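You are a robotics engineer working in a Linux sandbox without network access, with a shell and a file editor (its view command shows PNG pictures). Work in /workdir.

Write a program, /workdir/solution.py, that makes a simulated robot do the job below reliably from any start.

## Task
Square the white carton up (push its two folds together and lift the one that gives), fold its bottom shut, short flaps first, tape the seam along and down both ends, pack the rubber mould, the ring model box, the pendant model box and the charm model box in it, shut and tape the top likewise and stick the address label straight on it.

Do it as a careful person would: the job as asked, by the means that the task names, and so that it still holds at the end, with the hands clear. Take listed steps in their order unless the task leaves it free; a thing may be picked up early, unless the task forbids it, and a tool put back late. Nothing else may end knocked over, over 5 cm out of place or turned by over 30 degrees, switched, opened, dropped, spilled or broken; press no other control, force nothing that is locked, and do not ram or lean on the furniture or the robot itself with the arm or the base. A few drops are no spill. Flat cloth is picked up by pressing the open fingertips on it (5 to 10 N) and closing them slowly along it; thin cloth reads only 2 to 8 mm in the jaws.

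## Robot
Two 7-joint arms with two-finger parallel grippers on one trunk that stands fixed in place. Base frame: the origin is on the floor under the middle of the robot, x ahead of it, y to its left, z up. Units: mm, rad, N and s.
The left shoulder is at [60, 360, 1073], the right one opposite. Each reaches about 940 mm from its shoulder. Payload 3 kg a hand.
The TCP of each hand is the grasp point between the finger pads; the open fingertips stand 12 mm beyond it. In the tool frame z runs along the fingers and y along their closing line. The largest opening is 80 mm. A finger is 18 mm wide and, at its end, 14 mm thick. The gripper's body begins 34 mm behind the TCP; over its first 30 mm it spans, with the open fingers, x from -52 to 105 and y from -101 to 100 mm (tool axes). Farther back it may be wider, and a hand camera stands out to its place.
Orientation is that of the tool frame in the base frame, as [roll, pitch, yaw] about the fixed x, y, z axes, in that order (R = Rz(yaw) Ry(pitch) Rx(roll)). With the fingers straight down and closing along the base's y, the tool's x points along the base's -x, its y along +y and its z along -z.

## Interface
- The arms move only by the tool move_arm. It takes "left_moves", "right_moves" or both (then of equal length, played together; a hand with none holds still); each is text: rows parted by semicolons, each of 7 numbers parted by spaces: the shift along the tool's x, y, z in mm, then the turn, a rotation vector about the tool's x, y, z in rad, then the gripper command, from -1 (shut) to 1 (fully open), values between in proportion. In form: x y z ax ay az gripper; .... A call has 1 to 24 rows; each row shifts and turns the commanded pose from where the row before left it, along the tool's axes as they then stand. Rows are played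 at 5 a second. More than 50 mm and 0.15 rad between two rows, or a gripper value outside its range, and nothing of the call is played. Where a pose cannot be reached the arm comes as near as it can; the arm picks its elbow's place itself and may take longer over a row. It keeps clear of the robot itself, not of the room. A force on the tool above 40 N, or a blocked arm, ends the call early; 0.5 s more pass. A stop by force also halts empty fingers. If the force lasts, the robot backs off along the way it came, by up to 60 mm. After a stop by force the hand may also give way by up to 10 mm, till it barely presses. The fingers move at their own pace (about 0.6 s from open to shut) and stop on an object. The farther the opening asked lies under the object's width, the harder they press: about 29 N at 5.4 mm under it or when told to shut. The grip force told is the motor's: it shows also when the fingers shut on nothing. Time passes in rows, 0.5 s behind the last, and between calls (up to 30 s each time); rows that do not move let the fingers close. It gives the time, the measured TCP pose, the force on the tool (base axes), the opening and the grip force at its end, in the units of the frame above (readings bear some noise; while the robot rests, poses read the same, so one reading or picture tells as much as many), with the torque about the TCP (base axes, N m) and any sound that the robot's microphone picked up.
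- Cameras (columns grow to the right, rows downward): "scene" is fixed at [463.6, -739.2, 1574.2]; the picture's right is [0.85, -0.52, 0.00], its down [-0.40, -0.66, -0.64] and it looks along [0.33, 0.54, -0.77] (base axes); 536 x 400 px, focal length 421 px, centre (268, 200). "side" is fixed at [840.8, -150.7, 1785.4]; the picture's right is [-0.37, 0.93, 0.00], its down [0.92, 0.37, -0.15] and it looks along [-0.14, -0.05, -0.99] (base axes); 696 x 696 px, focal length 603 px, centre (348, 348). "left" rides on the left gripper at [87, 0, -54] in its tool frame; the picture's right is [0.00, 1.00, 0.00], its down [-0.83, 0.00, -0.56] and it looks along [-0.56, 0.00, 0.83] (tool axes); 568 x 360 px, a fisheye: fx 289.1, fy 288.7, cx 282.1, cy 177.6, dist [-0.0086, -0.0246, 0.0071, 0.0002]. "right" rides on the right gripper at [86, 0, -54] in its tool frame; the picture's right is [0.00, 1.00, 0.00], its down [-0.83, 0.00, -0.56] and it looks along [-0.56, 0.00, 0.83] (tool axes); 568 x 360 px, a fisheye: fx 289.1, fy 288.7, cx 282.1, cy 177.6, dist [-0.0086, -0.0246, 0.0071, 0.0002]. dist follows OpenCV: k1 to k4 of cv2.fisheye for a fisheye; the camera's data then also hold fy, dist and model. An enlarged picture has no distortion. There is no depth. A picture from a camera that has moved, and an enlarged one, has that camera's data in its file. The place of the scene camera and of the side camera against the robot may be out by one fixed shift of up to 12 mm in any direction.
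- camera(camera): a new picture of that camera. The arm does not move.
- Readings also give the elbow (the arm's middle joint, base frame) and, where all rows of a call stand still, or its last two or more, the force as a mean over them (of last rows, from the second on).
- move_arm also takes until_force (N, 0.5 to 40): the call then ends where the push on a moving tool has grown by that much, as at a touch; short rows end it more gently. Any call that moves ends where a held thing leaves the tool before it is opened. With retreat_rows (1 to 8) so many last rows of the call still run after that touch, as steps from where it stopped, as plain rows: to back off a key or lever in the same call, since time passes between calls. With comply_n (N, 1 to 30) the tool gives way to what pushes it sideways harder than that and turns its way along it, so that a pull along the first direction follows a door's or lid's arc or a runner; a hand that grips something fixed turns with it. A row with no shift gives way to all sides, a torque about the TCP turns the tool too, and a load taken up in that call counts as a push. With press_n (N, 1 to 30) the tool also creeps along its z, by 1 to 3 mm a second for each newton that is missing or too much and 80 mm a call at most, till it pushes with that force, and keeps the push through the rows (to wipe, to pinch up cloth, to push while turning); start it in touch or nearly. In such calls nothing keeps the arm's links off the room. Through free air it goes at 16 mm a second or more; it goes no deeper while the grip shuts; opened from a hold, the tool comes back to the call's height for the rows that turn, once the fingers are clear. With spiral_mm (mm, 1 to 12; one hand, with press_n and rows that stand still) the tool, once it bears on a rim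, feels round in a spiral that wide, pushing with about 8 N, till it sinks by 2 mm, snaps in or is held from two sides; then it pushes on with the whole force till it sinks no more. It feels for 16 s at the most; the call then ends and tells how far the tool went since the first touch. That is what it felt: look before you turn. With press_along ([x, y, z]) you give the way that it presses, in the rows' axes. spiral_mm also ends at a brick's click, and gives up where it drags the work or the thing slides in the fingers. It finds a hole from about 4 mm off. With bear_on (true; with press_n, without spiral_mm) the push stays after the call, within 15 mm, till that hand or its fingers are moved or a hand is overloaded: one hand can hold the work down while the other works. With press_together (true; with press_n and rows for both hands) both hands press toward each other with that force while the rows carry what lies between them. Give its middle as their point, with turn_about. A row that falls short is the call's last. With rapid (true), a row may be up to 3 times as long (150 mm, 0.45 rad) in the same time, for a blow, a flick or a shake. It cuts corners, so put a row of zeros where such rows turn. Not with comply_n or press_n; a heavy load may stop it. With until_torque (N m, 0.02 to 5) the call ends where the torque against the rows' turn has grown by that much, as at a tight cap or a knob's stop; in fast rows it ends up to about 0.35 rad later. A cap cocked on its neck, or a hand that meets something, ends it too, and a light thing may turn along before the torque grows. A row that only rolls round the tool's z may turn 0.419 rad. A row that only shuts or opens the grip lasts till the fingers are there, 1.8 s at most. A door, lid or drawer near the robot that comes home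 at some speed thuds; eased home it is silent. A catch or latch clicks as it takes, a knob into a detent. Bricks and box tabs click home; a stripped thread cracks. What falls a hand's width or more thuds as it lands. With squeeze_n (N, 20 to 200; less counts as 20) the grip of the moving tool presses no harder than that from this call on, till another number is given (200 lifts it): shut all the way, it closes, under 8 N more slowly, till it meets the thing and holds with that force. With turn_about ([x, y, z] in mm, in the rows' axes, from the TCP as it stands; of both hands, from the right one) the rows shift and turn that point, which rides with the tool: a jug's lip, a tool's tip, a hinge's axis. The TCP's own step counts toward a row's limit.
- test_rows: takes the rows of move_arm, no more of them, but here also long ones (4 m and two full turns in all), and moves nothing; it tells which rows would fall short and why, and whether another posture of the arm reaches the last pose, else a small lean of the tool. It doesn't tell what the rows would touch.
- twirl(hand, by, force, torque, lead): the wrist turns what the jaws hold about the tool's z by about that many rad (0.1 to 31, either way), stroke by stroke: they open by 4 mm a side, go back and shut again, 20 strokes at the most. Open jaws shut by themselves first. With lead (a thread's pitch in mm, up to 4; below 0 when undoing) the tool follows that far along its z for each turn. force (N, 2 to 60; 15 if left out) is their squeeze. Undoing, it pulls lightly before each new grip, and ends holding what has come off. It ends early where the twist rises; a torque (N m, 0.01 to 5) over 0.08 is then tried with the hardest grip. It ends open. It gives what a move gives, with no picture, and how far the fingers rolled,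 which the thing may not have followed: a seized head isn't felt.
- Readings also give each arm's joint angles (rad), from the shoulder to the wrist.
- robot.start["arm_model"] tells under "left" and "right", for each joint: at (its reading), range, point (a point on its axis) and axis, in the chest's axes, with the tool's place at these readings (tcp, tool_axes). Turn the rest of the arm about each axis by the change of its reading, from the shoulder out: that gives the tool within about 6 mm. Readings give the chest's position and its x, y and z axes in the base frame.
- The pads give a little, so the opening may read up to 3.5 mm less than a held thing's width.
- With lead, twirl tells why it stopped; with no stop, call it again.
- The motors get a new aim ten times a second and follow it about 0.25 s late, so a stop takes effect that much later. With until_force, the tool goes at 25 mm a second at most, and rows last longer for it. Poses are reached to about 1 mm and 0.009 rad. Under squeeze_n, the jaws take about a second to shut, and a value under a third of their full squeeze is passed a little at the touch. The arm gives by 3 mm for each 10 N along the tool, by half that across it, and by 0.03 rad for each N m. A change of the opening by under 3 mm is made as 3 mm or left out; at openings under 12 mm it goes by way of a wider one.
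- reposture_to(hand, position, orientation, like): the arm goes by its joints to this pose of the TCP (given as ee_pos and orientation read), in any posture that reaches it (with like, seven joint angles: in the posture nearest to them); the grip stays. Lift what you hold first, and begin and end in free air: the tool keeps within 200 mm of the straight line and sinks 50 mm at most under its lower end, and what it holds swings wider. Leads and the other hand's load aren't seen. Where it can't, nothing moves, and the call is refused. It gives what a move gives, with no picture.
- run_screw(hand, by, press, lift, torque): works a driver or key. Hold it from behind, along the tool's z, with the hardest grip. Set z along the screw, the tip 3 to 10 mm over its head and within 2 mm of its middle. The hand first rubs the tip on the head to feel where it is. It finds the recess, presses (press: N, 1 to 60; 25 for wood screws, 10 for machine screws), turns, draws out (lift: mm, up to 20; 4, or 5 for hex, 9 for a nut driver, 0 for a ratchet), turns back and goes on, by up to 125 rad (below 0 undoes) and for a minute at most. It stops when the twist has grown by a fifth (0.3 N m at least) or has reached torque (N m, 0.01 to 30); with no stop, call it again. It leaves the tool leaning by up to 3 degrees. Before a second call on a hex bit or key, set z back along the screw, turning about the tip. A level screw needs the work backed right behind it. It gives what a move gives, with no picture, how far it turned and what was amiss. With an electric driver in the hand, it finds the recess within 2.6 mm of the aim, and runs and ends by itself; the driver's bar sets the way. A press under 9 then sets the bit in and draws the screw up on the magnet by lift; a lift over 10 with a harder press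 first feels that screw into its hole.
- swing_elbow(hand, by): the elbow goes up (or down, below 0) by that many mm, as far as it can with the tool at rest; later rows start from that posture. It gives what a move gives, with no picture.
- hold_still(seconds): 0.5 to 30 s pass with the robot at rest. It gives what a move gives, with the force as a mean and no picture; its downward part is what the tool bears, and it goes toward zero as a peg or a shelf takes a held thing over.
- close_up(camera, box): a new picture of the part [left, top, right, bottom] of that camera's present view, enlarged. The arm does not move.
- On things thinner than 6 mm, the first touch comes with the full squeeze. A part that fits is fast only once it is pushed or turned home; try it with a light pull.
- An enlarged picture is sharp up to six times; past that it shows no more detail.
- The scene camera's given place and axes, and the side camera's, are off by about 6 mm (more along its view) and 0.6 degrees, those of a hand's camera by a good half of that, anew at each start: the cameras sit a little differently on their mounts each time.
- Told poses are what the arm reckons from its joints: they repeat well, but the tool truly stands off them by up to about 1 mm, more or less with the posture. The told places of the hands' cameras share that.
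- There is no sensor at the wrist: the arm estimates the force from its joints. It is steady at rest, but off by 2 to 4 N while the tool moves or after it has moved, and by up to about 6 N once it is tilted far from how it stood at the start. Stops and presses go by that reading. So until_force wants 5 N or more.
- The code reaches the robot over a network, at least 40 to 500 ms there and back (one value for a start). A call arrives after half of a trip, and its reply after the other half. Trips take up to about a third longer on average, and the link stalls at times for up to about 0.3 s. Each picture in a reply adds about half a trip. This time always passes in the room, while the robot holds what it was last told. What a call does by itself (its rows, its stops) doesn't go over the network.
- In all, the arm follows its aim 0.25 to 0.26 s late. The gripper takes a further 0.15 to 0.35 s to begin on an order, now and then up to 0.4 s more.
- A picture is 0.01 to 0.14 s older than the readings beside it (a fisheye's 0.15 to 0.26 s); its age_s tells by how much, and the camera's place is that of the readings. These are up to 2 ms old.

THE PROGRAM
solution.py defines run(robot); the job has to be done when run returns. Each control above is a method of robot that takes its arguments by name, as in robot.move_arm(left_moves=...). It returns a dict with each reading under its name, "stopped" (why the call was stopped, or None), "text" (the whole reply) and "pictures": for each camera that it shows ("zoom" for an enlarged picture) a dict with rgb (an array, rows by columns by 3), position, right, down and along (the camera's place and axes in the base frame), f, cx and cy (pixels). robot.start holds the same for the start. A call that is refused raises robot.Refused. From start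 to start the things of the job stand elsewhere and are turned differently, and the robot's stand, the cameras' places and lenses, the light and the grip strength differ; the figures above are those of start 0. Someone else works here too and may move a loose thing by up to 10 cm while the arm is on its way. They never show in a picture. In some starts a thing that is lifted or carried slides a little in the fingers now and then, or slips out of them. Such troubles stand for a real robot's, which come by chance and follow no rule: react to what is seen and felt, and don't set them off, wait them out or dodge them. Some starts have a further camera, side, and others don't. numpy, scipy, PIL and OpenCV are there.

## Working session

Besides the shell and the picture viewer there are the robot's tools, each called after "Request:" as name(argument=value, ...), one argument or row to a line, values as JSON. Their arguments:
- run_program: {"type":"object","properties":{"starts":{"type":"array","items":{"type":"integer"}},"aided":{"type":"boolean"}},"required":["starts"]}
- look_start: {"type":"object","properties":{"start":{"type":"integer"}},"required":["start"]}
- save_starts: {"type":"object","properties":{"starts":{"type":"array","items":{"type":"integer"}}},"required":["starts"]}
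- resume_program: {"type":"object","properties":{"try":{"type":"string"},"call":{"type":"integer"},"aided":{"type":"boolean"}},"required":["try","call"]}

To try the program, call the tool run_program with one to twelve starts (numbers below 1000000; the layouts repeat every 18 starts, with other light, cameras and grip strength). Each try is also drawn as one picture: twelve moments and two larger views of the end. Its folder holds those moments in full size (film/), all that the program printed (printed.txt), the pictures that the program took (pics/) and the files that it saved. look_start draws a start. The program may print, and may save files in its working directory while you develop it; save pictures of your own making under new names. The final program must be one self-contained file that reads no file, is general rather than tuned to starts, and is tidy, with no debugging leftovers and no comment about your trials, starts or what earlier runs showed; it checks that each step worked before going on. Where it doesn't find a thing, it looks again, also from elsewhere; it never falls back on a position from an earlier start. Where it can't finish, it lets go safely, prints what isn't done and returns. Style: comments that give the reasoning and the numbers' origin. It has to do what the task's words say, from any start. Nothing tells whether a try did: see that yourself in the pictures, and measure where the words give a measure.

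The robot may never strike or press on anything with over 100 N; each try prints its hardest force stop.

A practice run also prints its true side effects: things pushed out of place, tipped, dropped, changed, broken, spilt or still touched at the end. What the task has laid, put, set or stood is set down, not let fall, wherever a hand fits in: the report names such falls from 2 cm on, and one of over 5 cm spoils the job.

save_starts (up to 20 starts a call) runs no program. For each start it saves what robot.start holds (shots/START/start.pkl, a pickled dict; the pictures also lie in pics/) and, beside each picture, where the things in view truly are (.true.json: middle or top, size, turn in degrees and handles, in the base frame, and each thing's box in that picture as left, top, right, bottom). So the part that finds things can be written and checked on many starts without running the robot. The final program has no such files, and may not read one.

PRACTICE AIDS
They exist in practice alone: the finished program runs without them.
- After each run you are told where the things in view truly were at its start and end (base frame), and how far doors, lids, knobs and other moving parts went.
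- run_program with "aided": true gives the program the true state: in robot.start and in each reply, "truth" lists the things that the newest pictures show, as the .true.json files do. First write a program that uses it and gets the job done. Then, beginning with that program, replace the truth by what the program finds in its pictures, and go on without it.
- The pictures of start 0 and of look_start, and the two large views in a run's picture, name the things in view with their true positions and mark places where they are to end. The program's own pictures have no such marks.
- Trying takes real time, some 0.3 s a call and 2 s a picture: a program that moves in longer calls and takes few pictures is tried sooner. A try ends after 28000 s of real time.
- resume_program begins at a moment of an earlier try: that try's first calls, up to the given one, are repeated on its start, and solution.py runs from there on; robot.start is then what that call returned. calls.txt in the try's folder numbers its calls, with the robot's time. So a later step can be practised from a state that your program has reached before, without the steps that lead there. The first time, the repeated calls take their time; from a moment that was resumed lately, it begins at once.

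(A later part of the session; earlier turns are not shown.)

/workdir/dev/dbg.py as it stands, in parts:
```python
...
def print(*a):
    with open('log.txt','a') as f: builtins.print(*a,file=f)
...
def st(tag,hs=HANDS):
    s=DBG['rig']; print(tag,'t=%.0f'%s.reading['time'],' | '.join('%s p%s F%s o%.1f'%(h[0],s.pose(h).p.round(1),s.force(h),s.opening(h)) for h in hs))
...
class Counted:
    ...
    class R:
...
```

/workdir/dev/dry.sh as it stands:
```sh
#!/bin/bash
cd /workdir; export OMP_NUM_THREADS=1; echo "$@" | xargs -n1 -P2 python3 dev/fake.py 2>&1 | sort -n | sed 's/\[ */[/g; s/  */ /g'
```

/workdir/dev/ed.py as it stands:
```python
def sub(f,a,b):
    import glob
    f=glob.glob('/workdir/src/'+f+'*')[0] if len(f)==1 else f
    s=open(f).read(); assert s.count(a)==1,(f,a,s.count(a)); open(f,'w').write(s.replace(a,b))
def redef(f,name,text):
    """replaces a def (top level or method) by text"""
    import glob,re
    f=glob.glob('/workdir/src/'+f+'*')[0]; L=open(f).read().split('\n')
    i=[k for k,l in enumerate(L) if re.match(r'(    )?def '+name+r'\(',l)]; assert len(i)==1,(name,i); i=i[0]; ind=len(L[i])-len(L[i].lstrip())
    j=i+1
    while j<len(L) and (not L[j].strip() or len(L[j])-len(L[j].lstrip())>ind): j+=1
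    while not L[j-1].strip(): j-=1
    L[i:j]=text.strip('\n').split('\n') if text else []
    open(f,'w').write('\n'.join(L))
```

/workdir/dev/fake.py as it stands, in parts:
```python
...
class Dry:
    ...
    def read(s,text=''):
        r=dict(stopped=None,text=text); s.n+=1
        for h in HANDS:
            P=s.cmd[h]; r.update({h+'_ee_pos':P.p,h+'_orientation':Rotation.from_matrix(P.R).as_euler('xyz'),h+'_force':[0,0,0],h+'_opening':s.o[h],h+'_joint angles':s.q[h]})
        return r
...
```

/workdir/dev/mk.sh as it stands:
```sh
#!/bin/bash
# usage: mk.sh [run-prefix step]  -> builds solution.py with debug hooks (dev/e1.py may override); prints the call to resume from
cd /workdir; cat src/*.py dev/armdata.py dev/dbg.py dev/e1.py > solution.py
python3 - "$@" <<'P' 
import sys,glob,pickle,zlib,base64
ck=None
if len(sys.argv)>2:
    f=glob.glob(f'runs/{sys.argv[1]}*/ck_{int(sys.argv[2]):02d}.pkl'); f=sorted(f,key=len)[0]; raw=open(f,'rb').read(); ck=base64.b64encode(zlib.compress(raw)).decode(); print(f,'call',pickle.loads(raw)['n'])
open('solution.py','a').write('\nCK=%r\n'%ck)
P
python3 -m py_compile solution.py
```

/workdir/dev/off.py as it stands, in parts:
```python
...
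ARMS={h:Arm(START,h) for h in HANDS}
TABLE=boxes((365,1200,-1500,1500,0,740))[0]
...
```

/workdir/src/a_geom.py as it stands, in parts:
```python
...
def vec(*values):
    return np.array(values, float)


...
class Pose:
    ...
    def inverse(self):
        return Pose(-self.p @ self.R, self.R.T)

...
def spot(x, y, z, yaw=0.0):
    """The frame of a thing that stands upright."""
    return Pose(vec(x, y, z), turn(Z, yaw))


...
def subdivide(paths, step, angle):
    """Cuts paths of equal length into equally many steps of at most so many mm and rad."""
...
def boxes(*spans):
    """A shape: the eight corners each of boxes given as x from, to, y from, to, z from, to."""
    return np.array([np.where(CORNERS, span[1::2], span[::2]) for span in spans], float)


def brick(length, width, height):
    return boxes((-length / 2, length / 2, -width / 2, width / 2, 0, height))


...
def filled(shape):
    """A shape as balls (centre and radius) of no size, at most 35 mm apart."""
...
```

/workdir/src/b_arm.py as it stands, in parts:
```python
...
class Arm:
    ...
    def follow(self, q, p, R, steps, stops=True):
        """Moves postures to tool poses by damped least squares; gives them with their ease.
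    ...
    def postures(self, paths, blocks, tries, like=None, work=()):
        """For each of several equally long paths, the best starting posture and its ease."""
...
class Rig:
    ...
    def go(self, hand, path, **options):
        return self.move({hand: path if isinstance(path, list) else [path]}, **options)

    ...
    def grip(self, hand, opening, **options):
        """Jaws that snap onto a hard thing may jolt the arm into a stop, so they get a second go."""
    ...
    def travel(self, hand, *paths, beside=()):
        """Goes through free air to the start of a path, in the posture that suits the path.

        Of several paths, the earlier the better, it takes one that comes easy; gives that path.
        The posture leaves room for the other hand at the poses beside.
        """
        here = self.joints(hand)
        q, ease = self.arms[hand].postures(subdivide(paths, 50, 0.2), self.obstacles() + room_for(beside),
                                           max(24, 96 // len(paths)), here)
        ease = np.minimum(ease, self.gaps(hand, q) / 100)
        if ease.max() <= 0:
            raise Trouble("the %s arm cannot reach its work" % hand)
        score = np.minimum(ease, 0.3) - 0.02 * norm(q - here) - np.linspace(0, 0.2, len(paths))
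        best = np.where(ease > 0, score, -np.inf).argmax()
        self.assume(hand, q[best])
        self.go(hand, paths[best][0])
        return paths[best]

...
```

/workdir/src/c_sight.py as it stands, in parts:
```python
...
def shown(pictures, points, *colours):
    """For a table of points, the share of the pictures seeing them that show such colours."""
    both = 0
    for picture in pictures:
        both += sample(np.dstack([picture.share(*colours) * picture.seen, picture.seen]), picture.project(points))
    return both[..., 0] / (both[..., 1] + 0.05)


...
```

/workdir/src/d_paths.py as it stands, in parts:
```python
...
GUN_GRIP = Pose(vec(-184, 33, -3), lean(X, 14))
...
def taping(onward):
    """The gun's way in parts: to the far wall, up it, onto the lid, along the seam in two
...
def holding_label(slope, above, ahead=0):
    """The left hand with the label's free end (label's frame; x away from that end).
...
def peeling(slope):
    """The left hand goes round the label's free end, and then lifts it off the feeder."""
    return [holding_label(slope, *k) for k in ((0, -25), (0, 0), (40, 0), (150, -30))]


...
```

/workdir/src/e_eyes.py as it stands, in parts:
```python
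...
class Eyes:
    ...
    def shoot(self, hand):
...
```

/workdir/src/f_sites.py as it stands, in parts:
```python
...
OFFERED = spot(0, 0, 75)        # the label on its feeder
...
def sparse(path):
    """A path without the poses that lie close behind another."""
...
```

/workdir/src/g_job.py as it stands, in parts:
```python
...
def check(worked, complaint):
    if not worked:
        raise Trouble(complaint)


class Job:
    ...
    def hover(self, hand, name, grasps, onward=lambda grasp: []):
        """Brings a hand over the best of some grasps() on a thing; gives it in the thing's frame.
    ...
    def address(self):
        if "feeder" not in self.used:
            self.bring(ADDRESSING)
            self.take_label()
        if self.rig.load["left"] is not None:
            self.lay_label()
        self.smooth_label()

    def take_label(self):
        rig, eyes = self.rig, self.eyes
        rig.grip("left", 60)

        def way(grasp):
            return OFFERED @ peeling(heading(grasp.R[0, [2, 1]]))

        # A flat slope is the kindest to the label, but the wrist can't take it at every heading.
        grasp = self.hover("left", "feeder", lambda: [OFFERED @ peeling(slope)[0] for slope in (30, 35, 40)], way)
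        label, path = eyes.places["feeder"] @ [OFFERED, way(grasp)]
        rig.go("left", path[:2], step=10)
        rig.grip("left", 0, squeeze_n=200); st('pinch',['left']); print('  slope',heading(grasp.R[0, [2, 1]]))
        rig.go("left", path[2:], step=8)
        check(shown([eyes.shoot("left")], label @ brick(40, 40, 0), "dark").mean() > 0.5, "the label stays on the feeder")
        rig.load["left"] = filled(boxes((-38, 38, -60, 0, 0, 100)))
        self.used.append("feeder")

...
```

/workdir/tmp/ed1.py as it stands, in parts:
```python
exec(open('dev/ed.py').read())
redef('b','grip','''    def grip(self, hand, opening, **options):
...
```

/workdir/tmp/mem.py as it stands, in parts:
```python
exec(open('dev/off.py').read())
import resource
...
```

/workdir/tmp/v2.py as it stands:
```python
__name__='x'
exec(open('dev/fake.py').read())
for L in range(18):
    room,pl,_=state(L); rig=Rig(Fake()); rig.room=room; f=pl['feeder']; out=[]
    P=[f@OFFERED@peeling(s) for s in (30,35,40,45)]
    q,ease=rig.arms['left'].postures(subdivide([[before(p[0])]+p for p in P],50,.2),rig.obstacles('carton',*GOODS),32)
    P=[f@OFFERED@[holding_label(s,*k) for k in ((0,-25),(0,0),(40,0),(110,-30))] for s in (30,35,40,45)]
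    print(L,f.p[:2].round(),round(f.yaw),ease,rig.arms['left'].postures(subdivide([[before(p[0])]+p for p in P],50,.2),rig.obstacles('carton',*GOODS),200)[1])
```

```bash
cd /workdir && export OMP_NUM_THREADS=1; sed -i 's/^    print(L/    builtins.print(L/' tmp/v2.py; python3 tmp/v2.py > tmp/o1 & cat > tmp/v3.py <<'E'
exec(open('dev/off.py').read())
A=ARMS['right']
for c in (spot(515,-160,864,-12),spot(512,-164,864,-13),spot(520,-156,864,-10)):
  full=c@sum(taping(200),[])
  P=subdivide([sparse(full)],50,.2); q0,e=A.postures(P,[TABLE],96,vec(-0.23,0.38,-0.17,2.11,0.42,0.49,-0.92)); print(q0,e)
  for name,path in (('plan',P[0]),('fine',subdivide([full],7,.14)[0]),('deep',subdivide([[p+12*(p@GUN_GRIP.inverse()).R[:,0] for p in full]],7,.14)[0])):
    q=q0; w=(9,)
    for i,p in enumerate(path):
        q,e=A.follow(q,p.p[None],p.R[None],6)
        if e[0]<w[0]: w=(e[0].round(2),(c.inverse()@p@GUN_GRIP.inverse()).p.round(),q[0])
    print('  ',name,*w)
E
python3 tmp/v3.py | tail -32; wait; cat tmp/o1
```

```text
[[-1.06  0.62  1.32  1.78  0.86  0.93  1.53]] [0.25]
   plan 0.25 [83.  0. 52.] [-1.55  1.07  1.88  2.66  1.76  0.16 -0.62]
   fine -1.0 [79.  0. 46.] [-1.47  1.63  1.61  2.94  0.54 -0.36 -0.07]
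   deep -1.0 [90. -0. 37.] [-1.48  1.63  1.47  2.94  0.28 -0.34 -0.01]
[[-1.09  0.59  1.33  1.8   0.9   0.94  1.51]] [0.23]
   plan 0.23 [79.  0. 40.] [-1.63  0.82  1.78  2.81  2.03  0.56 -1.22]
   fine 0.13 [84.  0. 54.] [-1.52  1.17  1.9   2.65  1.66  0.04 -0.46]
   deep 0.09 [92.  0. 46.] [-1.49  1.22  1.86  2.63  1.64  0.01 -0.5 ]
[[-0.93  0.55  1.17  1.72  0.95  1.03  1.5 ]] [0.24]
   plan 0.24 [78. -0. 40.] [-1.67  0.59  1.84  2.8   1.95  0.76 -1.04]
   fine 0.24 [78. -0. 40.] [-1.65  0.65  1.81  2.79  1.94  0.71 -1.06]
   deep 0.28 [90. -0. 36.] [-1.59  0.67  1.74  2.76  1.92  0.69 -1.07]
0 [806. -32.] -8 [0.52 0.63 0.63 0.63] [0.53 0.63 0.63 0.64]
1 [750.   9.] -9 [0.43 0.54 0.63 0.7 ] [0.44 0.54 0.63 0.7 ]
2 [701. 170.] 7 [0.44 0.52 0.6  0.67] [0.48 0.55 0.6  0.68]
3 [640.  -5.] -13 [0.37 0.43 0.52 0.62] [0.37 0.44 0.54 0.64]
4 [656. 210.] -25 [-0.25  0.1   0.19  0.42] [-0.06  0.14  0.27  0.42]
5 [780.  72.] 8 [0.63 0.71 0.77 0.78] [0.65 0.72 0.78 0.79]
6 [730.  45.] -9 [0.33 0.44 0.55 0.62] [0.34 0.44 0.56 0.67]
7 [894. -73.] -18 [0.13 0.15 0.15 0.11] [0.14 0.16 0.15 0.11]
8 [702. -21.] -22 [0.16 0.29 0.46 0.52] [0.16 0.29 0.46 0.59]
9 [ 681. -118.] -27 [0.23 0.38 0.54 0.61] [0.23 0.38 0.54 0.62]
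10 [663. -15.] 19 [0.6  0.64 0.65 0.65] [0.62 0.64 0.65 0.66]
11 [775.  48.] 7 [0.63 0.7  0.75 0.75] [0.64 0.7  0.75 0.76]
12 [688.  95.] -6 [0.28 0.37 0.49 0.59] [0.29 0.38 0.49 0.61]
13 [718. 113.] 29 [0.75 0.77 0.79 0.81] [0.76 0.78 0.8  0.81]
14 [728.  74.] -13 [0.17 0.29 0.45 0.53] [0.17 0.29 0.45 0.6 ]
15 [856.  33.] 3 [0.62 0.62 0.63 0.62] [0.62 0.62 0.63 0.62]
16 [744. 156.] -5 [0.18 0.3  0.44 0.57] [0.18 0.3  0.44 0.59]
17 [774. 149.] 4 [0.44 0.53 0.63 0.69] [0.47 0.54 0.63 0.72]
```

```bash
cd /workdir && cat > tmp/ed3.py <<'E'
exec(open('dev/ed.py').read())
redef('d','peeling','''def peeling():
    """The left hand goes round the label's free end and lifts it off; any flatter, its wrist might not reach."""
    return [holding_label(42, *k) for k in ((0, -25), (0, 0), (40, 0), (150, -30))]
''')
redef('g','take_label','''    def take_label(self):
        rig, eyes, way = self.rig, self.eyes, OFFERED @ peeling()
        rig.grip("left", 60)
        self.hover("left", "feeder", lambda: way[:1], lambda _: eyes.places["feeder"] @ way)
        feeder = eyes.places["feeder"]
        rig.go("left", feeder @ way[:2], step=10)
        rig.grip("left", 0, squeeze_n=200); st('pinch',['left'])
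        rig.go("left", feeder @ way[2:], step=8)
        bare = shown([eyes.shoot("left")], feeder @ OFFERED @ brick(40, 40, 0), "dark")
        check(bare.mean() > 0.5, "the label stays on the feeder")
        rig.load["left"] = filled(boxes((-38, 38, -60, 0, 0, 100)))
        self.used.append("feeder")
''')
sub('b','subdivide(paths, 50, 0.2)','subdivide(paths, 25, 0.08)')
E
python3 tmp/ed3.py; dev/mk.sh 091_start22 12; (timeout 570 dev/dry.sh 8 4 > tmp/o2 2>&1 &)
```

```text
runs/091_start22/ck_12.pkl call 747
```

Request:
resume_program(
  try="091_start22",
  call=747,
  aided=true,
)

```text
start 22: the program ran to its end; ended at 1456 s after 103 calls; force stops 0; side effects: none; picture: runs/093_start22/film.png
truly, at the start (base frame, mm): white carton middle [550.0, -173.0, 742.0], turned -27.0 degrees; rubber mould middle [526.0, 73.0, 750.0], turned 163.0 degrees; white carton inside top [531.0, -211.0, 818.0], turned -27.0 degrees; ring model box middle [442.0, 94.0, 758.0], turned -19.0 degrees; pendant model box middle [493.0, 306.0, 755.0], turned -137.0 degrees; charm model box middle [530.0, 208.0, 755.0], turned -31.0 degrees; address label middle [657.0, 210.0, 815.0], turned -115.0 degrees; white carton left bottom flap middle [486.0, -233.0, 748.0], turned to 0.0 degrees (shut 90.0, open 0.0); white carton front bottom flap middle [511.0, -250.0, 742.0], turned to 0.0 degrees (shut 90.0, open 0.0); label feeder middle [681.0, 199.0, 777.0], turned -115.0 degrees; white carton left wall middle [523.0, -160.0, 748.0], turned to 2.0 degrees (shut 90.0, open 0.0); white carton back bottom flap middle [645.0, -318.0, 751.0], turned to 0.0 degrees (shut 90.0, open 0.0); white carton back wall middle [684.0, -240.0, 751.0], turned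 to 178.0 degrees (shut 90.0, open 0.0); white carton left top flap middle [560.0, -86.0, 748.0], turned to 0.0 degrees (shut 90.0, open 0.0); white carton front top flap middle [589.0, -96.0, 742.0], turned to 0.0 degrees (shut 90.0, open 0.0); white carton back top flap middle [723.0, -163.0, 751.0], turned to 0.0 degrees (shut 90.0, open 0.0)
truly, at the end (base frame, mm): white carton middle [591.0, -236.0, 790.0], turned 169.0 degrees; rubber mould middle [613.0, -122.0, 754.0], turned -10.0 degrees; white carton inside top [606.0, -161.0, 748.0], turned 169.0 degrees; ring model box middle [594.0, -203.0, 762.0], turned -12.0 degrees; pendant model box middle [613.0, -125.0, 779.0], turned -101.0 degrees; charm model box middle [596.0, -211.0, 795.0], turned 169.0 degrees; address label middle [609.0, -127.0, 840.0], turned -101.0 degrees
truly, parts that move: white carton left bottom flap turns from 90 (shut) to 0 (open) degrees: 0 at the start, 0 to 107.4 on the way, 89.7 at the end; white carton front bottom flap turns from 90 (shut) to 0 (open) degrees: 0 at the start, -1.6 to 90.3 on the way, 90 at the end; white carton left wall turns from 90 (shut) to 0 (open) degrees: 2 at the start, 2 to 98.4 on the way, 89 at the end; white carton back bottom flap turns from 90 (shut) to 0 (open) degrees: 0 at the start, -1.5 to 90.3 on the way, 90 at the end; white carton back wall turns from 90 (shut) to 0 (open) degrees: 178 at the start, 81.6 to 178 on the way, 91 at the end; white carton left top flap turns from 90 (shut) to 0 (open) degrees: 0 at the start, -0.1 to 106.8 on the way, 89.9 at the end; white carton front top flap turns from 90 (shut) to 0 (open) degrees: 0 at the start, -1.8 to 90.3 on the way, 90.2 at the end; white carton back top flap turns from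 90 (shut) to 0 (open) degrees: 0 at the start, -1.9 to 90.3 on the way, 90.2 at the end
```

```bash
cd /workdir && sleep 20; cat tmp/o2; dev/mk.sh
```

```text
4 ok 276s n648 ease 0.18 r:pack/pick arms 29 address/lay_label hit 3 feeder pack/pick | 557,-220,-113 e25; 605,-100,-3 +80 e25; 647,-120,23 e25; rub 617,-120,-23 e24; rub! 590,-120,-7 +80 e25; 602,-160,-11 e25;
8 ok 292s n718 ease 0.05 r:tape/draw_tape arms 29 address/lay_label hit 12 feeder set_aside/pick | 485,-20,-101 e23; rub rin pen 515,-160,-11 +200 e23; 515,-160,5 e25; 530,-160,-17 e25; rub! pen! cha! 560,-180,-11 +140 e25; 620,-240,-11 e25;
```

Request:
run_program(
  starts=[23,8,9,16,12,13,14,19],
  aided=true,
)

```text
start 23: the program ran to its end; ended at 1621 s after 972 calls; force stops 0; side effects: none; picture: runs/094_start23/film.png
truly, at the start (base frame, mm): white carton middle [637.0, -157.0, 742.0], turned -125.0 degrees; rubber mould middle [487.0, -33.0, 750.0], turned -2.0 degrees; white carton inside top [603.0, -133.0, 818.0], turned -125.0 degrees; ring model box middle [596.0, 44.0, 758.0], turned -110.0 degrees; pendant model box middle [641.0, 177.0, 755.0], turned 110.0 degrees; charm model box middle [561.0, 283.0, 755.0], turned 29.0 degrees; address label middle [780.0, 71.0, 815.0], turned -82.0 degrees; white carton back bottom flap middle [481.0, -231.0, 751.0], turned to 0.0 degrees (shut 90.0, open 0.0); white carton back wall middle [552.0, -280.0, 751.0], turned to 178.0 degrees (shut 90.0, open 0.0); white carton right bottom flap middle [467.0, -258.0, 744.0], turned to -0.0 degrees (shut 90.0, open 0.0); white carton front bottom flap middle [566.0, -107.0, 742.0], turned to 0.0 degrees (shut 90.0, open 0.0); white carton left bottom flap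 middle [587.0, -85.0, 748.0], turned to 0.0 degrees (shut 90.0, open 0.0); white carton right wall middle [534.0, -305.0, 744.0], turned to 2.0 degrees (shut 90.0, open 0.0); white carton left wall middle [654.0, -132.0, 748.0], turned to 2.0 degrees (shut 90.0, open 0.0); white carton back top flap middle [623.0, -329.0, 751.0], turned to 0.0 degrees (shut 90.0, open 0.0); white carton right top flap middle [602.0, -352.0, 744.0], turned to -0.0 degrees (shut 90.0, open 0.0)
truly, at the end (base frame, mm): white carton middle [578.0, -189.0, 790.0], turned 156.0 degrees; rubber mould middle [627.0, -81.0, 754.0], turned 156.0 degrees; white carton inside top [610.0, -119.0, 748.0], turned 156.0 degrees; ring model box middle [593.0, -156.0, 762.0], turned 66.0 degrees; pendant model box middle [625.0, -89.0, 779.0], turned -114.0 degrees; charm model box middle [591.0, -156.0, 795.0], turned 66.0 degrees; address label middle [624.0, -85.0, 840.0], turned -114.0 degrees
truly, parts that move: white carton back bottom flap turns from 90 (shut) to 0 (open) degrees: 0 at the start, -1.5 to 90.3 on the way, 90 at the end; white carton back wall turns from 90 (shut) to 0 (open) degrees: 178 at the start, 80.9 to 178 on the way, 91.1 at the end; white carton right bottom flap turns from 90 (shut) to 0 (open) degrees: -0 at the start, -0 to 106.5 on the way, 89.7 at the end; white carton front bottom flap turns from 90 (shut) to 0 (open) degrees: 0 at the start, -1.7 to 90.3 on the way, 89.9 at the end; white carton left bottom flap turns from 90 (shut) to 0 (open) degrees: 0 at the start, 0 to 109.8 on the way, 89.7 at the end; white carton right wall turns from 90 (shut) to 0 (open) degrees: 2 at the start, 2 to 99.1 on the way, 88.9 at the end; white carton left wall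 turns from 90 (shut) to 0 (open) degrees: 2 at the start, 2 to 99.1 on the way, 88.9 at the end; white carton back top flap turns from 90 (shut) to 0 (open) degrees: 0 at the start, -1.2 to 90.3 on the way, 90.2 at the end

start 8: the program ran to its end; ended at 1958 s after 1004 calls; force stops 0; side effects: none; picture: runs/094_start8/film.png
truly, at the start (base frame, mm): white carton middle [574.0, -265.0, 742.0], turned -105.0 degrees; rubber mould middle [511.0, -22.0, 750.0], turned -22.0 degrees; white carton inside top [533.0, -254.0, 818.0], turned -105.0 degrees; ring model box middle [541.0, 145.0, 758.0], turned -176.0 degrees; pendant model box middle [446.0, 103.0, 755.0], turned -177.0 degrees; charm model box middle [692.0, 109.0, 755.0], turned 31.0 degrees; address label middle [702.0, -20.0, 815.0], turned -111.0 degrees; white carton back wall middle [534.0, -410.0, 751.0], turned to 178.0 degrees (shut 90.0, open 0.0); white carton back bottom flap middle [451.0, -387.0, 751.0], turned to 0.0 degrees (shut 90.0, open 0.0); white carton back top flap middle [618.0, -432.0, 751.0], turned to 0.0 degrees (shut 90.0, open 0.0); white carton front bottom flap middle [490.0, -243.0, 742.0], turned to 0.0 degrees (shut 90.0, open 0.0); white carton left wall middle [581.0, -236.0, 748.0], turned to 2.0 degrees (shut 90.0, open 0.0); white carton left bottom flap middle [502.0, -214.0, 748.0], turned to 0.0 degrees (shut 90.0, open 0.0); white carton front top flap middle [657.0, -288.0, 742.0], turned to 0.0 degrees (shut 90.0, open 0.0); white carton left top flap middle [661.0, -258.0, 748.0], turned to 0.0 degrees (shut 90.0, open 0.0); label feeder middle [726.0, -29.0, 777.0], turned -111.0 degrees
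truly, at the end (base frame, mm): white carton middle [606.0, -318.0, 790.0], turned 168.0 degrees; rubber mould middle [630.0, -202.0, 754.0], turned 168.0 degrees; white carton inside top [622.0, -243.0, 748.0], turned 168.0 degrees; pendant model box middle [627.0, -206.0, 779.0], turned 79.0 degrees; charm model box middle [613.0, -283.0, 795.0], turned 78.0 degrees; address label middle [629.0, -209.0, 840.0], turned -103.0 degrees
truly, parts that move: white carton back wall turns from 90 (shut) to 0 (open) degrees: 178 at the start, 81.2 to 178 on the way, 91.1 at the end; white carton back bottom flap turns from 90 (shut) to 0 (open) degrees: 0 at the start, -1.5 to 90.3 on the way, 90 at the end; white carton back top flap turns from 90 (shut) to 0 (open) degrees: 0 at the start, -1.5 to 90.3 on the way, 90.2 at the end; white carton front bottom flap turns from 90 (shut) to 0 (open) degrees: 0 at the start, -1.5 to 90.3 on the way, 90 at the end; white carton left wall turns from 90 (shut) to 0 (open) degrees: 2 at the start, 2 to 98.8 on the way, 88.9 at the end; white carton left bottom flap turns from 90 (shut) to 0 (open) degrees: 0 at the start, 0 to 109.1 on the way, 89.7 at the end; white carton front top flap turns from 90 (shut) to 0 (open) degrees: 0 at the start, -1.9 to 90.3 on the way, 90.2 at the end; white carton left top flap turns from 90 (shut) to 0 (open) degrees: 0 at the start, -1 to 106.7 on the way, 89.9 at the end

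start 9: the program ran to its end; ended at 1556 s after 805 calls; force stops 3, the hardest at 52 N; side effects: pc carton right top is still touched; picture: runs/094_start9/film.png
truly, at the start (base frame, mm): white carton middle [493.0, -248.0, 742.0], turned -88.0 degrees; rubber mould middle [432.0, -77.0, 750.0], turned 109.0 degrees; white carton inside top [451.0, -249.0, 818.0], turned -88.0 degrees; ring model box middle [503.0, 37.0, 758.0], turned -71.0 degrees; pendant model box middle [442.0, 172.0, 755.0], turned -127.0 degrees; charm model box middle [628.0, 43.0, 755.0], turned -95.0 degrees; address label middle [681.0, -118.0, 815.0], turned -117.0 degrees; white carton back top flap middle [584.0, -395.0, 751.0], turned to 0.0 degrees (shut 90.0, open 0.0); white carton right top flap middle [581.0, -425.0, 744.0], turned to -0.0 degrees (shut 90.0, open 0.0); white carton back wall middle [497.0, -398.0, 751.0], turned to 178.0 degrees (shut 90.0, open 0.0); white carton front top flap middle [579.0, -245.0, 742.0], turned to 0.0 degrees (shut 90.0, open 0.0); white carton right wall middle [498.0, -428.0, 744.0], turned to 2.0 degrees (shut 90.0, open 0.0); white carton left top flap middle [574.0, -215.0, 748.0], turned to 0.0 degrees (shut 90.0, open 0.0); white carton left wall middle [492.0, -218.0, 748.0], turned to 2.0 degrees (shut 90.0, open 0.0); white carton back bottom flap middle [411.0, -401.0, 751.0], turned to 0.0 degrees (shut 90.0, open 0.0); white carton right bottom flap middle [416.0, -431.0, 744.0], turned to -0.0 degrees (shut 90.0, open 0.0)
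truly, at the end (base frame, mm): white carton middle [581.0, -16.0, 790.0], turned -176.0 degrees; rubber mould middle [573.0, 101.0, 754.0], turned -176.0 degrees; white carton inside top [576.0, 60.0, 748.0], turned -176.0 degrees; ring model box middle [577.0, 17.0, 762.0], turned -176.0 degrees; pendant model box middle [570.0, 107.0, 779.0], turned -176.0 degrees; charm model box middle [577.0, 21.0, 795.0], turned 94.0 degrees; address label middle [681.0, -118.0, 815.0], turned -117.0 degrees; white carton right top flap middle [468.0, 54.0, 872.0], turned to 1.2 degrees (shut 90.0, open 0.0); white carton front top flap middle [581.0, -14.0, 876.0], turned to 3.2 degrees (shut 90.0, open 0.0); white carton right wall middle [468.0, 54.0, 790.0], turned to 88.5 degrees (shut 90.0, open 0.0); white carton back top flap middle [568.0, 138.0, 876.0], turned to -1.3 degrees (shut 90.0, open 0.0); white carton right bottom flap middle [506.0, 57.0, 745.0], turned to 89.7 degrees (shut 90.0, open 0.0); white carton back wall middle [568.0, 137.0, 790.0], turned to 91.5 degrees (shut 90.0, open 0.0); white carton front bottom flap middle [579.0, 22.0, 742.0], turned to 90.0 degrees (shut 90.0, open 0.0); white carton left top flap middle [680.0, 67.0, 872.0], turned to 1.3 degrees (shut 90.0, open 0.0); white carton back bottom flap middle [570.0, 99.0, 742.0], turned to 90.0 degrees (shut 90.0, open 0.0)
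truly, parts that move: white carton back top flap turns from 90 (shut) to 0 (open) degrees: 0 at the start, -4.1 to 6.5 on the way, -1.3 at the end; white carton right top flap turns from 90 (shut) to 0 (open) degrees: -0 at the start, -0.2 to 1.5 on the way, 1.2 at the end; white carton back wall turns from 90 (shut) to 0 (open) degrees: 178 at the start, 80.7 to 178 on the way, 91.5 at the end; white carton front top flap turns from 90 (shut) to 0 (open) degrees: 0 at the start, -1.1 to 17.9 on the way, 3.2 at the end; white carton right wall turns from 90 (shut) to 0 (open) degrees: 2 at the start, 2 to 99.3 on the way, 88.5 at the end; white carton left top flap turns from 90 (shut) to 0 (open) degrees: 0 at the start, -0.2 to 1.4 on the way, 1.3 at the end; white carton left wall turns from 90 (shut) to 0 (open) degrees: 2 at the start, 2 to 99.3 on the way, 88.5 at the end; white carton back bottom flap turns from 90 (shut) to 0 (open) degrees: 0 at the start, -1.5 to 90.3 on the way, 90 at the end

start 16: the program ran to its end; ended at 1534 s after 869 calls; force stops 0; side effects: none; picture: runs/094_start16/film.png
truly, at the start (base frame, mm): white carton middle [653.0, -147.0, 742.0], turned -98.0 degrees; rubber mould middle [626.0, 67.0, 750.0], turned -31.0 degrees; white carton inside top [611.0, -141.0, 818.0], turned -98.0 degrees; ring model box middle [531.0, 50.0, 758.0], turned -2.0 degrees; pendant model box middle [579.0, 242.0, 755.0], turned 57.0 degrees; charm model box middle [487.0, 177.0, 755.0], turned 126.0 degrees; address label middle [744.0, 157.0, 815.0], turned -95.0 degrees; white carton back bottom flap middle [546.0, -284.0, 751.0], turned to 0.0 degrees (shut 90.0, open 0.0); white carton front bottom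 flap middle [568.0, -135.0, 742.0], turned to 0.0 degrees (shut 90.0, open 0.0); white carton left bottom flap middle [576.0, -106.0, 748.0], turned to 0.0 degrees (shut 90.0, open 0.0); white carton right bottom flap middle [546.0, -314.0, 744.0], turned to -0.0 degrees (shut 90.0, open 0.0); white carton back wall middle [632.0, -296.0, 751.0], turned to 178.0 degrees (shut 90.0, open 0.0); white carton left wall middle [657.0, -118.0, 748.0], turned to 2.0 degrees (shut 90.0, open 0.0); white carton right wall middle [628.0, -326.0, 744.0], turned to 2.0 degrees (shut 90.0, open 0.0); white carton back top flap middle [717.0, -308.0, 751.0], turned to 0.0 degrees (shut 90.0, open 0.0); white carton front top flap middle [739.0, -160.0, 742.0], turned to 0.0 degrees (shut 90.0, open 0.0)
truly, at the end (base frame, mm): white carton middle [595.0, -182.0, 790.0], turned 145.0 degrees; rubber mould middle [665.0, -86.0, 754.0], turned -36.0 degrees; white carton inside top [639.0, -119.0, 748.0], turned 145.0 degrees; ring model box middle [614.0, -154.0, 762.0], turned -36.0 degrees; pendant model box middle [661.0, -90.0, 779.0], turned 55.0 degrees; charm model box middle [616.0, -153.0, 794.0], turned -124.0 degrees; address label middle [744.0, 157.0, 815.0], turned -95.0 degrees; label feeder middle [770.0, 155.0, 777.0], turned -95.0 degrees; white carton back top flap middle [660.0, -86.0, 838.0], turned to 90.3 degrees (shut 90.0, open 0.0); white carton right top flap middle [583.0, -79.0, 834.0], turned to 90.0 degrees (shut 90.0, open 0.0); white carton back wall middle [682.0, -55.0, 790.0], turned to 91.1 degrees (shut 90.0, open 0.0); white carton right wall middle [551.0, -57.0, 790.0], turned to 88.9 degrees (shut 90.0, open 0.0); white carton front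 top flap middle [617.0, -151.0, 838.0], turned to 90.3 degrees (shut 90.0, open 0.0); white carton left top flap middle [694.0, -159.0, 834.0], turned to 90.0 degrees (shut 90.0, open 0.0); white carton back bottom flap middle [660.0, -86.0, 742.0], turned to 90.0 degrees (shut 90.0, open 0.0); white carton left wall middle [726.0, -180.0, 790.0], turned to 88.9 degrees (shut 90.0, open 0.0)
truly, parts that move: white carton back bottom flap turns from 90 (shut) to 0 (open) degrees: 0 at the start, -1.5 to 90.3 on the way, 90 at the end; white carton front bottom flap turns from 90 (shut) to 0 (open) degrees: 0 at the start, -1.8 to 90.3 on the way, 90 at the end; white carton left bottom flap turns from 90 (shut) to 0 (open) degrees: 0 at the start, 0 to 108.3 on the way, 89.7 at the end; white carton right bottom flap turns from 90 (shut) to 0 (open) degrees: -0 at the start, -0 to 108.3 on the way, 89.7 at the end; white carton back wall turns from 90 (shut) to 0 (open) degrees: 178 at the start, 80.1 to 178 on the way, 91.1 at the end; white carton left wall turns from 90 (shut) to 0 (open) degrees: 2 at the start, 2 to 99.9 on the way, 88.9 at the end; white carton right wall turns from 90 (shut) to 0 (open) degrees: 2 at the start, 2 to 99.9 on the way, 88.9 at the end; white carton back top flap turns from 90 (shut) to 0 (open) degrees: 0 at the start, -1.3 to 90.3 on the way, 90.3 at the end

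start 12: the program ran to its end; ended at 1505 s after 859 calls; force stops 0; side effects: none; picture: runs/094_start12/film.png
truly, at the start (base frame, mm): white carton middle [692.0, -215.0, 742.0], turned -100.0 degrees; rubber mould middle [679.0, 213.0, 750.0], turned -100.0 degrees; white carton inside top [651.0, -208.0, 818.0], turned -100.0 degrees; ring model box middle [583.0, 108.0, 758.0], turned -157.0 degrees; pendant model box middle [572.0, 256.0, 755.0], turned 173.0 degrees; charm model box middle [625.0, -21.0, 755.0], turned -6.0 degrees; address label middle [688.0, 95.0, 815.0], turned -96.0 degrees; white carton back bottom flap middle [581.0, -348.0, 751.0], turned to 0.0 degrees (shut 90.0, open 0.0); label feeder middle [714.0, 93.0, 777.0], turned -96.0 degrees; white carton right bottom flap middle [580.0, -378.0, 744.0], turned to -0.0 degrees (shut 90.0, open 0.0); white carton front bottom flap middle [607.0, -201.0, 742.0], turned to 0.0 degrees (shut 90.0, open 0.0); white carton left bottom flap middle [616.0, -172.0, 748.0], turned to 0.0 degrees (shut 90.0, open 0.0); white carton back wall middle [666.0, -363.0, 751.0], turned to 178.0 degrees (shut 90.0, open 0.0); white carton right wall middle [661.0, -393.0, 744.0], turned to 2.0 degrees (shut 90.0, open 0.0); white carton left wall middle [698.0, -186.0, 748.0], turned to 2.0 degrees (shut 90.0, open 0.0); white carton back top flap middle [751.0, -378.0, 751.0], turned to 0.0 degrees (shut 90.0, open 0.0)
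truly, at the end (base frame, mm): white carton middle [610.0, -335.0, 790.0], turned 168.0 degrees; rubber mould middle [636.0, -221.0, 754.0], turned -12.0 degrees; white carton inside top [625.0, -260.0, 748.0], turned 168.0 degrees; ring model box middle [613.0, -301.0, 762.0], turned 78.0 degrees; pendant model box middle [637.0, -215.0, 779.0], turned 168.0 degrees; charm model box middle [612.0, -307.0, 795.0], turned 168.0 degrees; address label middle [632.0, -230.0, 840.0], turned -102.0 degrees
truly, parts that move: white carton back bottom flap turns from 90 (shut) to 0 (open) degrees: 0 at the start, -1.5 to 90.3 on the way, 90 at the end; white carton right bottom flap turns from 90 (shut) to 0 (open) degrees: -0 at the start, -0 to 107.2 on the way, 89.7 at the end; white carton front bottom flap turns from 90 (shut) to 0 (open) degrees: 0 at the start, -1.9 to 90.3 on the way, 90 at the end; white carton left bottom flap turns from 90 (shut) to 0 (open) degrees: 0 at the start, 0 to 108.2 on the way, 89.7 at the end; white carton back wall turns from 90 (shut) to 0 (open) degrees: 178 at the start, 81.9 to 178 on the way, 91.1 at the end; white carton right wall turns from 90 (shut) to 0 (open) degrees: 2 at the start, 2 to 98.1 on the way, 88.9 at the end; white carton left wall turns from 90 (shut) to 0 (open) degrees: 2 at the start, 2 to 98.1 on the way, 88.9 at the end; white carton back top flap turns from 90 (shut) to 0 (open) degrees: 0 at the start, -0.9 to 90.3 on the way, 90.2 at the end

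start 13: the program ran to its end; ended at 1416 s after 787 calls; force stops 0; side effects: none; picture: runs/094_start13/film.png
truly, at the start (base frame, mm): white carton middle [541.0, -111.0, 742.0], turned -96.0 degrees; rubber mould middle [510.0, 80.0, 750.0], turned 19.0 degrees; white carton inside top [500.0, -107.0, 818.0], turned -96.0 degrees; ring model box middle [417.0, 76.0, 758.0], turned 2.0 degrees; pendant model box middle [506.0, 281.0, 755.0], turned 59.0 degrees; charm model box middle [623.0, 258.0, 755.0], turned -105.0 degrees; address label middle [719.0, 113.0, 815.0], turned -61.0 degrees; white carton left wall middle [544.0, -81.0, 748.0], turned to 2.0 degrees (shut 90.0, open 0.0); white carton back wall middle [526.0, -261.0, 751.0], turned to 178.0 degrees (shut 90.0, open 0.0); white carton front top flap middle [627.0, -120.0, 742.0], turned to 0.0 degrees (shut 90.0, open 0.0); white carton left top flap middle [626.0, -90.0, 748.0], turned to 0.0 degrees (shut 90.0, open 0.0); white carton back top flap middle [612.0, -269.0, 751.0], turned to 0.0 degrees (shut 90.0, open 0.0); white carton front bottom flap middle [456.0, -103.0, 742.0], turned to 0.0 degrees (shut 90.0, open 0.0); white carton left bottom flap middle [462.0, -73.0, 748.0], turned to 0.0 degrees (shut 90.0, open 0.0); white carton back bottom flap middle [440.0, -252.0, 751.0], turned to 0.0 degrees (shut 90.0, open 0.0); white carton right wall middle [523.0, -291.0, 744.0], turned to 2.0 degrees (shut 90.0, open 0.0)
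truly, at the end (base frame, mm): white carton middle [704.0, -142.0, 790.0], turned -165.0 degrees; rubber mould middle [672.0, -29.0, 754.0], turned -166.0 degrees; white carton inside top [683.0, -68.0, 748.0], turned -165.0 degrees; ring model box middle [691.0, -113.0, 761.0], turned -74.0 degrees; pendant model box middle [671.0, -37.0, 779.0], turned 107.0 degrees; charm model box middle [689.0, -107.0, 794.0], turned 105.0 degrees; address label middle [719.0, 113.0, 815.0], turned -61.0 degrees; white carton right top flap middle [616.0, -86.0, 834.0], turned to 90.0 degrees (shut 90.0, open 0.0); white carton back top flap middle [670.0, -32.0, 838.0], turned to 90.3 degrees (shut 90.0, open 0.0); white carton front top flap middle [693.0, -106.0, 838.0], turned to 90.3 degrees (shut 90.0, open 0.0); white carton right wall middle [579.0, -97.0, 790.0], turned to 88.9 degrees (shut 90.0, open 0.0); white carton back wall middle [660.0, 5.0, 790.0], turned to 91.1 degrees (shut 90.0, open 0.0); white carton left top flap middle [748.0, -51.0, 834.0], turned to 90.0 degrees (shut 90.0, open 0.0); red tape gun middle [682.0, -518.0, 769.0], turned -8.0 degrees; white carton back bottom flap middle [670.0, -32.0, 742.0], turned to 90.0 degrees (shut 90.0, open 0.0); white carton front bottom flap middle [693.0, -106.0, 742.0], turned to 90.0 degrees (shut 90.0, open 0.0)
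truly, parts that move: white carton left wall turns from 90 (shut) to 0 (open) degrees: 2 at the start, 2 to 99.3 on the way, 88.9 at the end; white carton back wall turns from 90 (shut) to 0 (open) degrees: 178 at the start, 80.7 to 178 on the way, 91.1 at the end; white carton front top flap turns from 90 (shut) to 0 (open) degrees: 0 at the start, -1.4 to 90.3 on the way, 90.3 at the end; white carton left top flap turns from 90 (shut) to 0 (open) degrees: 0 at the start, 0 to 107.2 on the way, 90 at the end; white carton back top flap turns from 90 (shut) to 0 (open) degrees: 0 at the start, -1.5 to 90.3 on the way, 90.3 at the end; white carton front bottom flap turns from 90 (shut) to 0 (open) degrees: 0 at the start, -1.7 to 90.3 on the way, 90 at the end; white carton left bottom flap turns from 90 (shut) to 0 (open) degrees: 0 at the start, 0 to 110.9 on the way, 89.7 at the end; white carton back bottom flap turns from 90 (shut) to 0 (open) degrees: 0 at the start, -1.5 to 90.3 on the way, 90 at the end

start 14: the program ran to its end; ended at 1744 s after 965 calls; force stops 0; side effects: none; picture: runs/094_start14/film.png
truly, at the start (base frame, mm): white carton middle [534.0, -145.0, 742.0], turned -23.0 degrees; rubber mould middle [559.0, 93.0, 750.0], turned 115.0 degrees; white carton inside top [518.0, -184.0, 818.0], turned -23.0 degrees; ring model box middle [446.0, 104.0, 758.0], turned 145.0 degrees; pendant model box middle [629.0, 267.0, 755.0], turned -126.0 degrees; charm model box middle [509.0, 232.0, 755.0], turned 178.0 degrees; address label middle [728.0, 75.0, 815.0], turned -103.0 degrees; white carton back wall middle [672.0, -204.0, 751.0], turned to 178.0 degrees (shut 90.0, open 0.0); white carton back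 bottom flap middle [638.0, -284.0, 751.0], turned to 0.0 degrees (shut 90.0, open 0.0); white carton back top flap middle [706.0, -125.0, 751.0], turned to 0.0 degrees (shut 90.0, open 0.0); white carton front bottom flap middle [500.0, -224.0, 742.0], turned to 0.0 degrees (shut 90.0, open 0.0); white carton left wall middle [507.0, -133.0, 748.0], turned to 2.0 degrees (shut 90.0, open 0.0); carton leaflet middle [913.0, -317.0, 873.0], turned -90.0 degrees; white carton left bottom flap middle [474.0, -209.0, 748.0], turned to 0.0 degrees (shut 90.0, open 0.0); white carton front top flap middle [568.0, -66.0, 742.0], turned to 0.0 degrees (shut 90.0, open 0.0); white carton left top flap middle [539.0, -57.0, 748.0], turned to 0.0 degrees (shut 90.0, open 0.0)
truly, at the end (base frame, mm): white carton middle [575.0, -197.0, 790.0], turned -180.0 degrees; rubber mould middle [579.0, -85.0, 754.0], turned 0.0 degrees; white carton inside top [575.0, -121.0, 748.0], turned -180.0 degrees; ring model box middle [574.0, -163.0, 762.0], turned 0.0 degrees; pendant model box middle [575.0, -90.0, 779.0], turned 90.0 degrees; charm model box middle [574.0, -156.0, 795.0], turned 90.0 degrees; address label middle [574.0, -82.0, 840.0], turned -90.0 degrees
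truly, parts that move: white carton back wall turns from 90 (shut) to 0 (open) degrees: 178 at the start, 80 to 178 on the way, 91 at the end; white carton back bottom flap turns from 90 (shut) to 0 (open) degrees: 0 at the start, -1.7 to 90.3 on the way, 90 at the end; white carton back top flap turns from 90 (shut) to 0 (open) degrees: 0 at the start, -0.4 to 90.3 on the way, 90.2 at the end; white carton front bottom flap turns from 90 (shut) to 0 (open) degrees: 0 at the start, -1.7 to 90.3 on the way, 90 at the end; white carton left wall turns from 90 (shut) to 0 (open) degrees: 2 at the start, 2 to 100 on the way, 89 at the end; white carton left bottom flap turns from 90 (shut) to 0 (open) degrees: 0 at the start, 0 to 108.4 on the way, 89.7 at the end; white carton front top flap turns from 90 (shut) to 0 (open) degrees: 0 at the start, -4 to 90.3 on the way, 90.2 at the end; white carton left top flap turns from 90 (shut) to 0 (open) degrees: 0 at the start, 0 to 107.1 on the way, 89.9 at the end

start 19: the program ran to its end; ended at 1512 s after 897 calls; force stops 0; side effects: none; picture: runs/094_start19/film.png
truly, at the start (base frame, mm): white carton middle [669.0, -246.0, 742.0], turned -101.0 degrees; rubber mould middle [746.0, 132.0, 750.0], turned 62.0 degrees; white carton inside top [628.0, -238.0, 818.0], turned -101.0 degrees; ring model box middle [506.0, -6.0, 758.0], turned -138.0 degrees; pendant model box middle [529.0, 130.0, 755.0], turned 177.0 degrees; charm model box middle [598.0, -23.0, 755.0], turned 115.0 degrees; address label middle [750.0, 8.0, 815.0], turned -99.0 degrees; white carton back bottom flap middle [556.0, -376.0, 751.0], turned to 0.0 degrees (shut 90.0, open 0.0); white carton back wall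 middle [641.0, -393.0, 751.0], turned to 178.0 degrees (shut 90.0, open 0.0); white carton front bottom flap middle [585.0, -229.0, 742.0], turned to 0.0 degrees (shut 90.0, open 0.0); white carton left bottom flap middle [594.0, -200.0, 748.0], turned to 0.0 degrees (shut 90.0, open 0.0); label feeder middle [776.0, 4.0, 777.0], turned -99.0 degrees; white carton left wall middle [675.0, -216.0, 748.0], turned to 2.0 degrees (shut 90.0, open 0.0); white carton back top flap middle [725.0, -409.0, 751.0], turned to 0.0 degrees (shut 90.0, open 0.0); white carton front top flap middle [754.0, -262.0, 742.0], turned to 0.0 degrees (shut 90.0, open 0.0); white carton left top flap middle [756.0, -232.0, 748.0], turned to 0.0 degrees (shut 90.0, open 0.0)
truly, at the end (base frame, mm): white carton middle [594.0, -291.0, 790.0], turned 157.0 degrees; rubber mould middle [641.0, -184.0, 754.0], turned 158.0 degrees; white carton inside top [624.0, -221.0, 748.0], turned 157.0 degrees; ring model box middle [605.0, -260.0, 762.0], turned -113.0 degrees; pendant model box middle [634.0, -185.0, 779.0], turned -112.0 degrees; charm model box middle [604.0, -262.0, 795.0], turned -23.0 degrees; address label middle [634.0, -188.0, 840.0], turned -113.0 degrees
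truly, parts that move: white carton back bottom flap turns from 90 (shut) to 0 (open) degrees: 0 at the start, -1.5 to 90.3 on the way, 90 at the end; white carton back wall turns from 90 (shut) to 0 (open) degrees: 178 at the start, 82.4 to 178 on the way, 91 at the end; white carton front bottom flap turns from 90 (shut) to 0 (open) degrees: 0 at the start, -1.8 to 90.3 on the way, 90 at the end; white carton left bottom flap turns from 90 (shut) to 0 (open) degrees: 0 at the start, 0 to 107.9 on the way, 89.7 at the end; white carton left wall turns from 90 (shut) to 0 (open) degrees: 2 at the start, 2 to 97.6 on the way, 89 at the end; white carton back top flap turns from 90 (shut) to 0 (open) degrees: 0 at the start, -1.5 to 90.3 on the way, 90.2 at the end; white carton front top flap turns from 90 (shut) to 0 (open) degrees: 0 at the start, -1.5 to 90.3 on the way, 90.2 at the end; white carton left top flap turns from 90 (shut) to 0 (open) degrees: 0 at the start, 0 to 107.7 on the way, 89.9 at the end
```

```bash
cd /workdir; ls; wc -l src/*; cat dev/mk.sh; cp -r src bak/src_c13a
```

```text
__pycache__
bak
dev
pics
runs
shots
solution.py
src
start0
tmp
   175 src/a_geom.py
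   311 src/b_arm.py
   279 src/c_sight.py
   284 src/d_paths.py
   307 src/e_eyes.py
   145 src/f_sites.py
   599 src/g_job.py
  2100 total
#!/bin/bash
# usage: mk.sh [run-prefix step]  -> builds solution.py with debug hooks (dev/e1.py may override); prints the call to resume from
cd /workdir; cat src/*.py dev/armdata.py dev/dbg.py dev/e1.py > solution.py
python3 - "$@" <<'P' 
import sys,glob,pickle,zlib,base64
ck=None
if len(sys.argv)>2:
    f=glob.glob(f'runs/{sys.argv[1]}*/ck_{int(sys.argv[2]):02d}.pkl'); f=sorted(f,key=len)[0]; raw=open(f,'rb').read(); ck=base64.b64encode(zlib.compress(raw)).decode(); print(f,'call',pickle.loads(raw)['n'])
open('solution.py','a').write('\nCK=%r\n'%ck)
P
python3 -m py_compile solution.py
```

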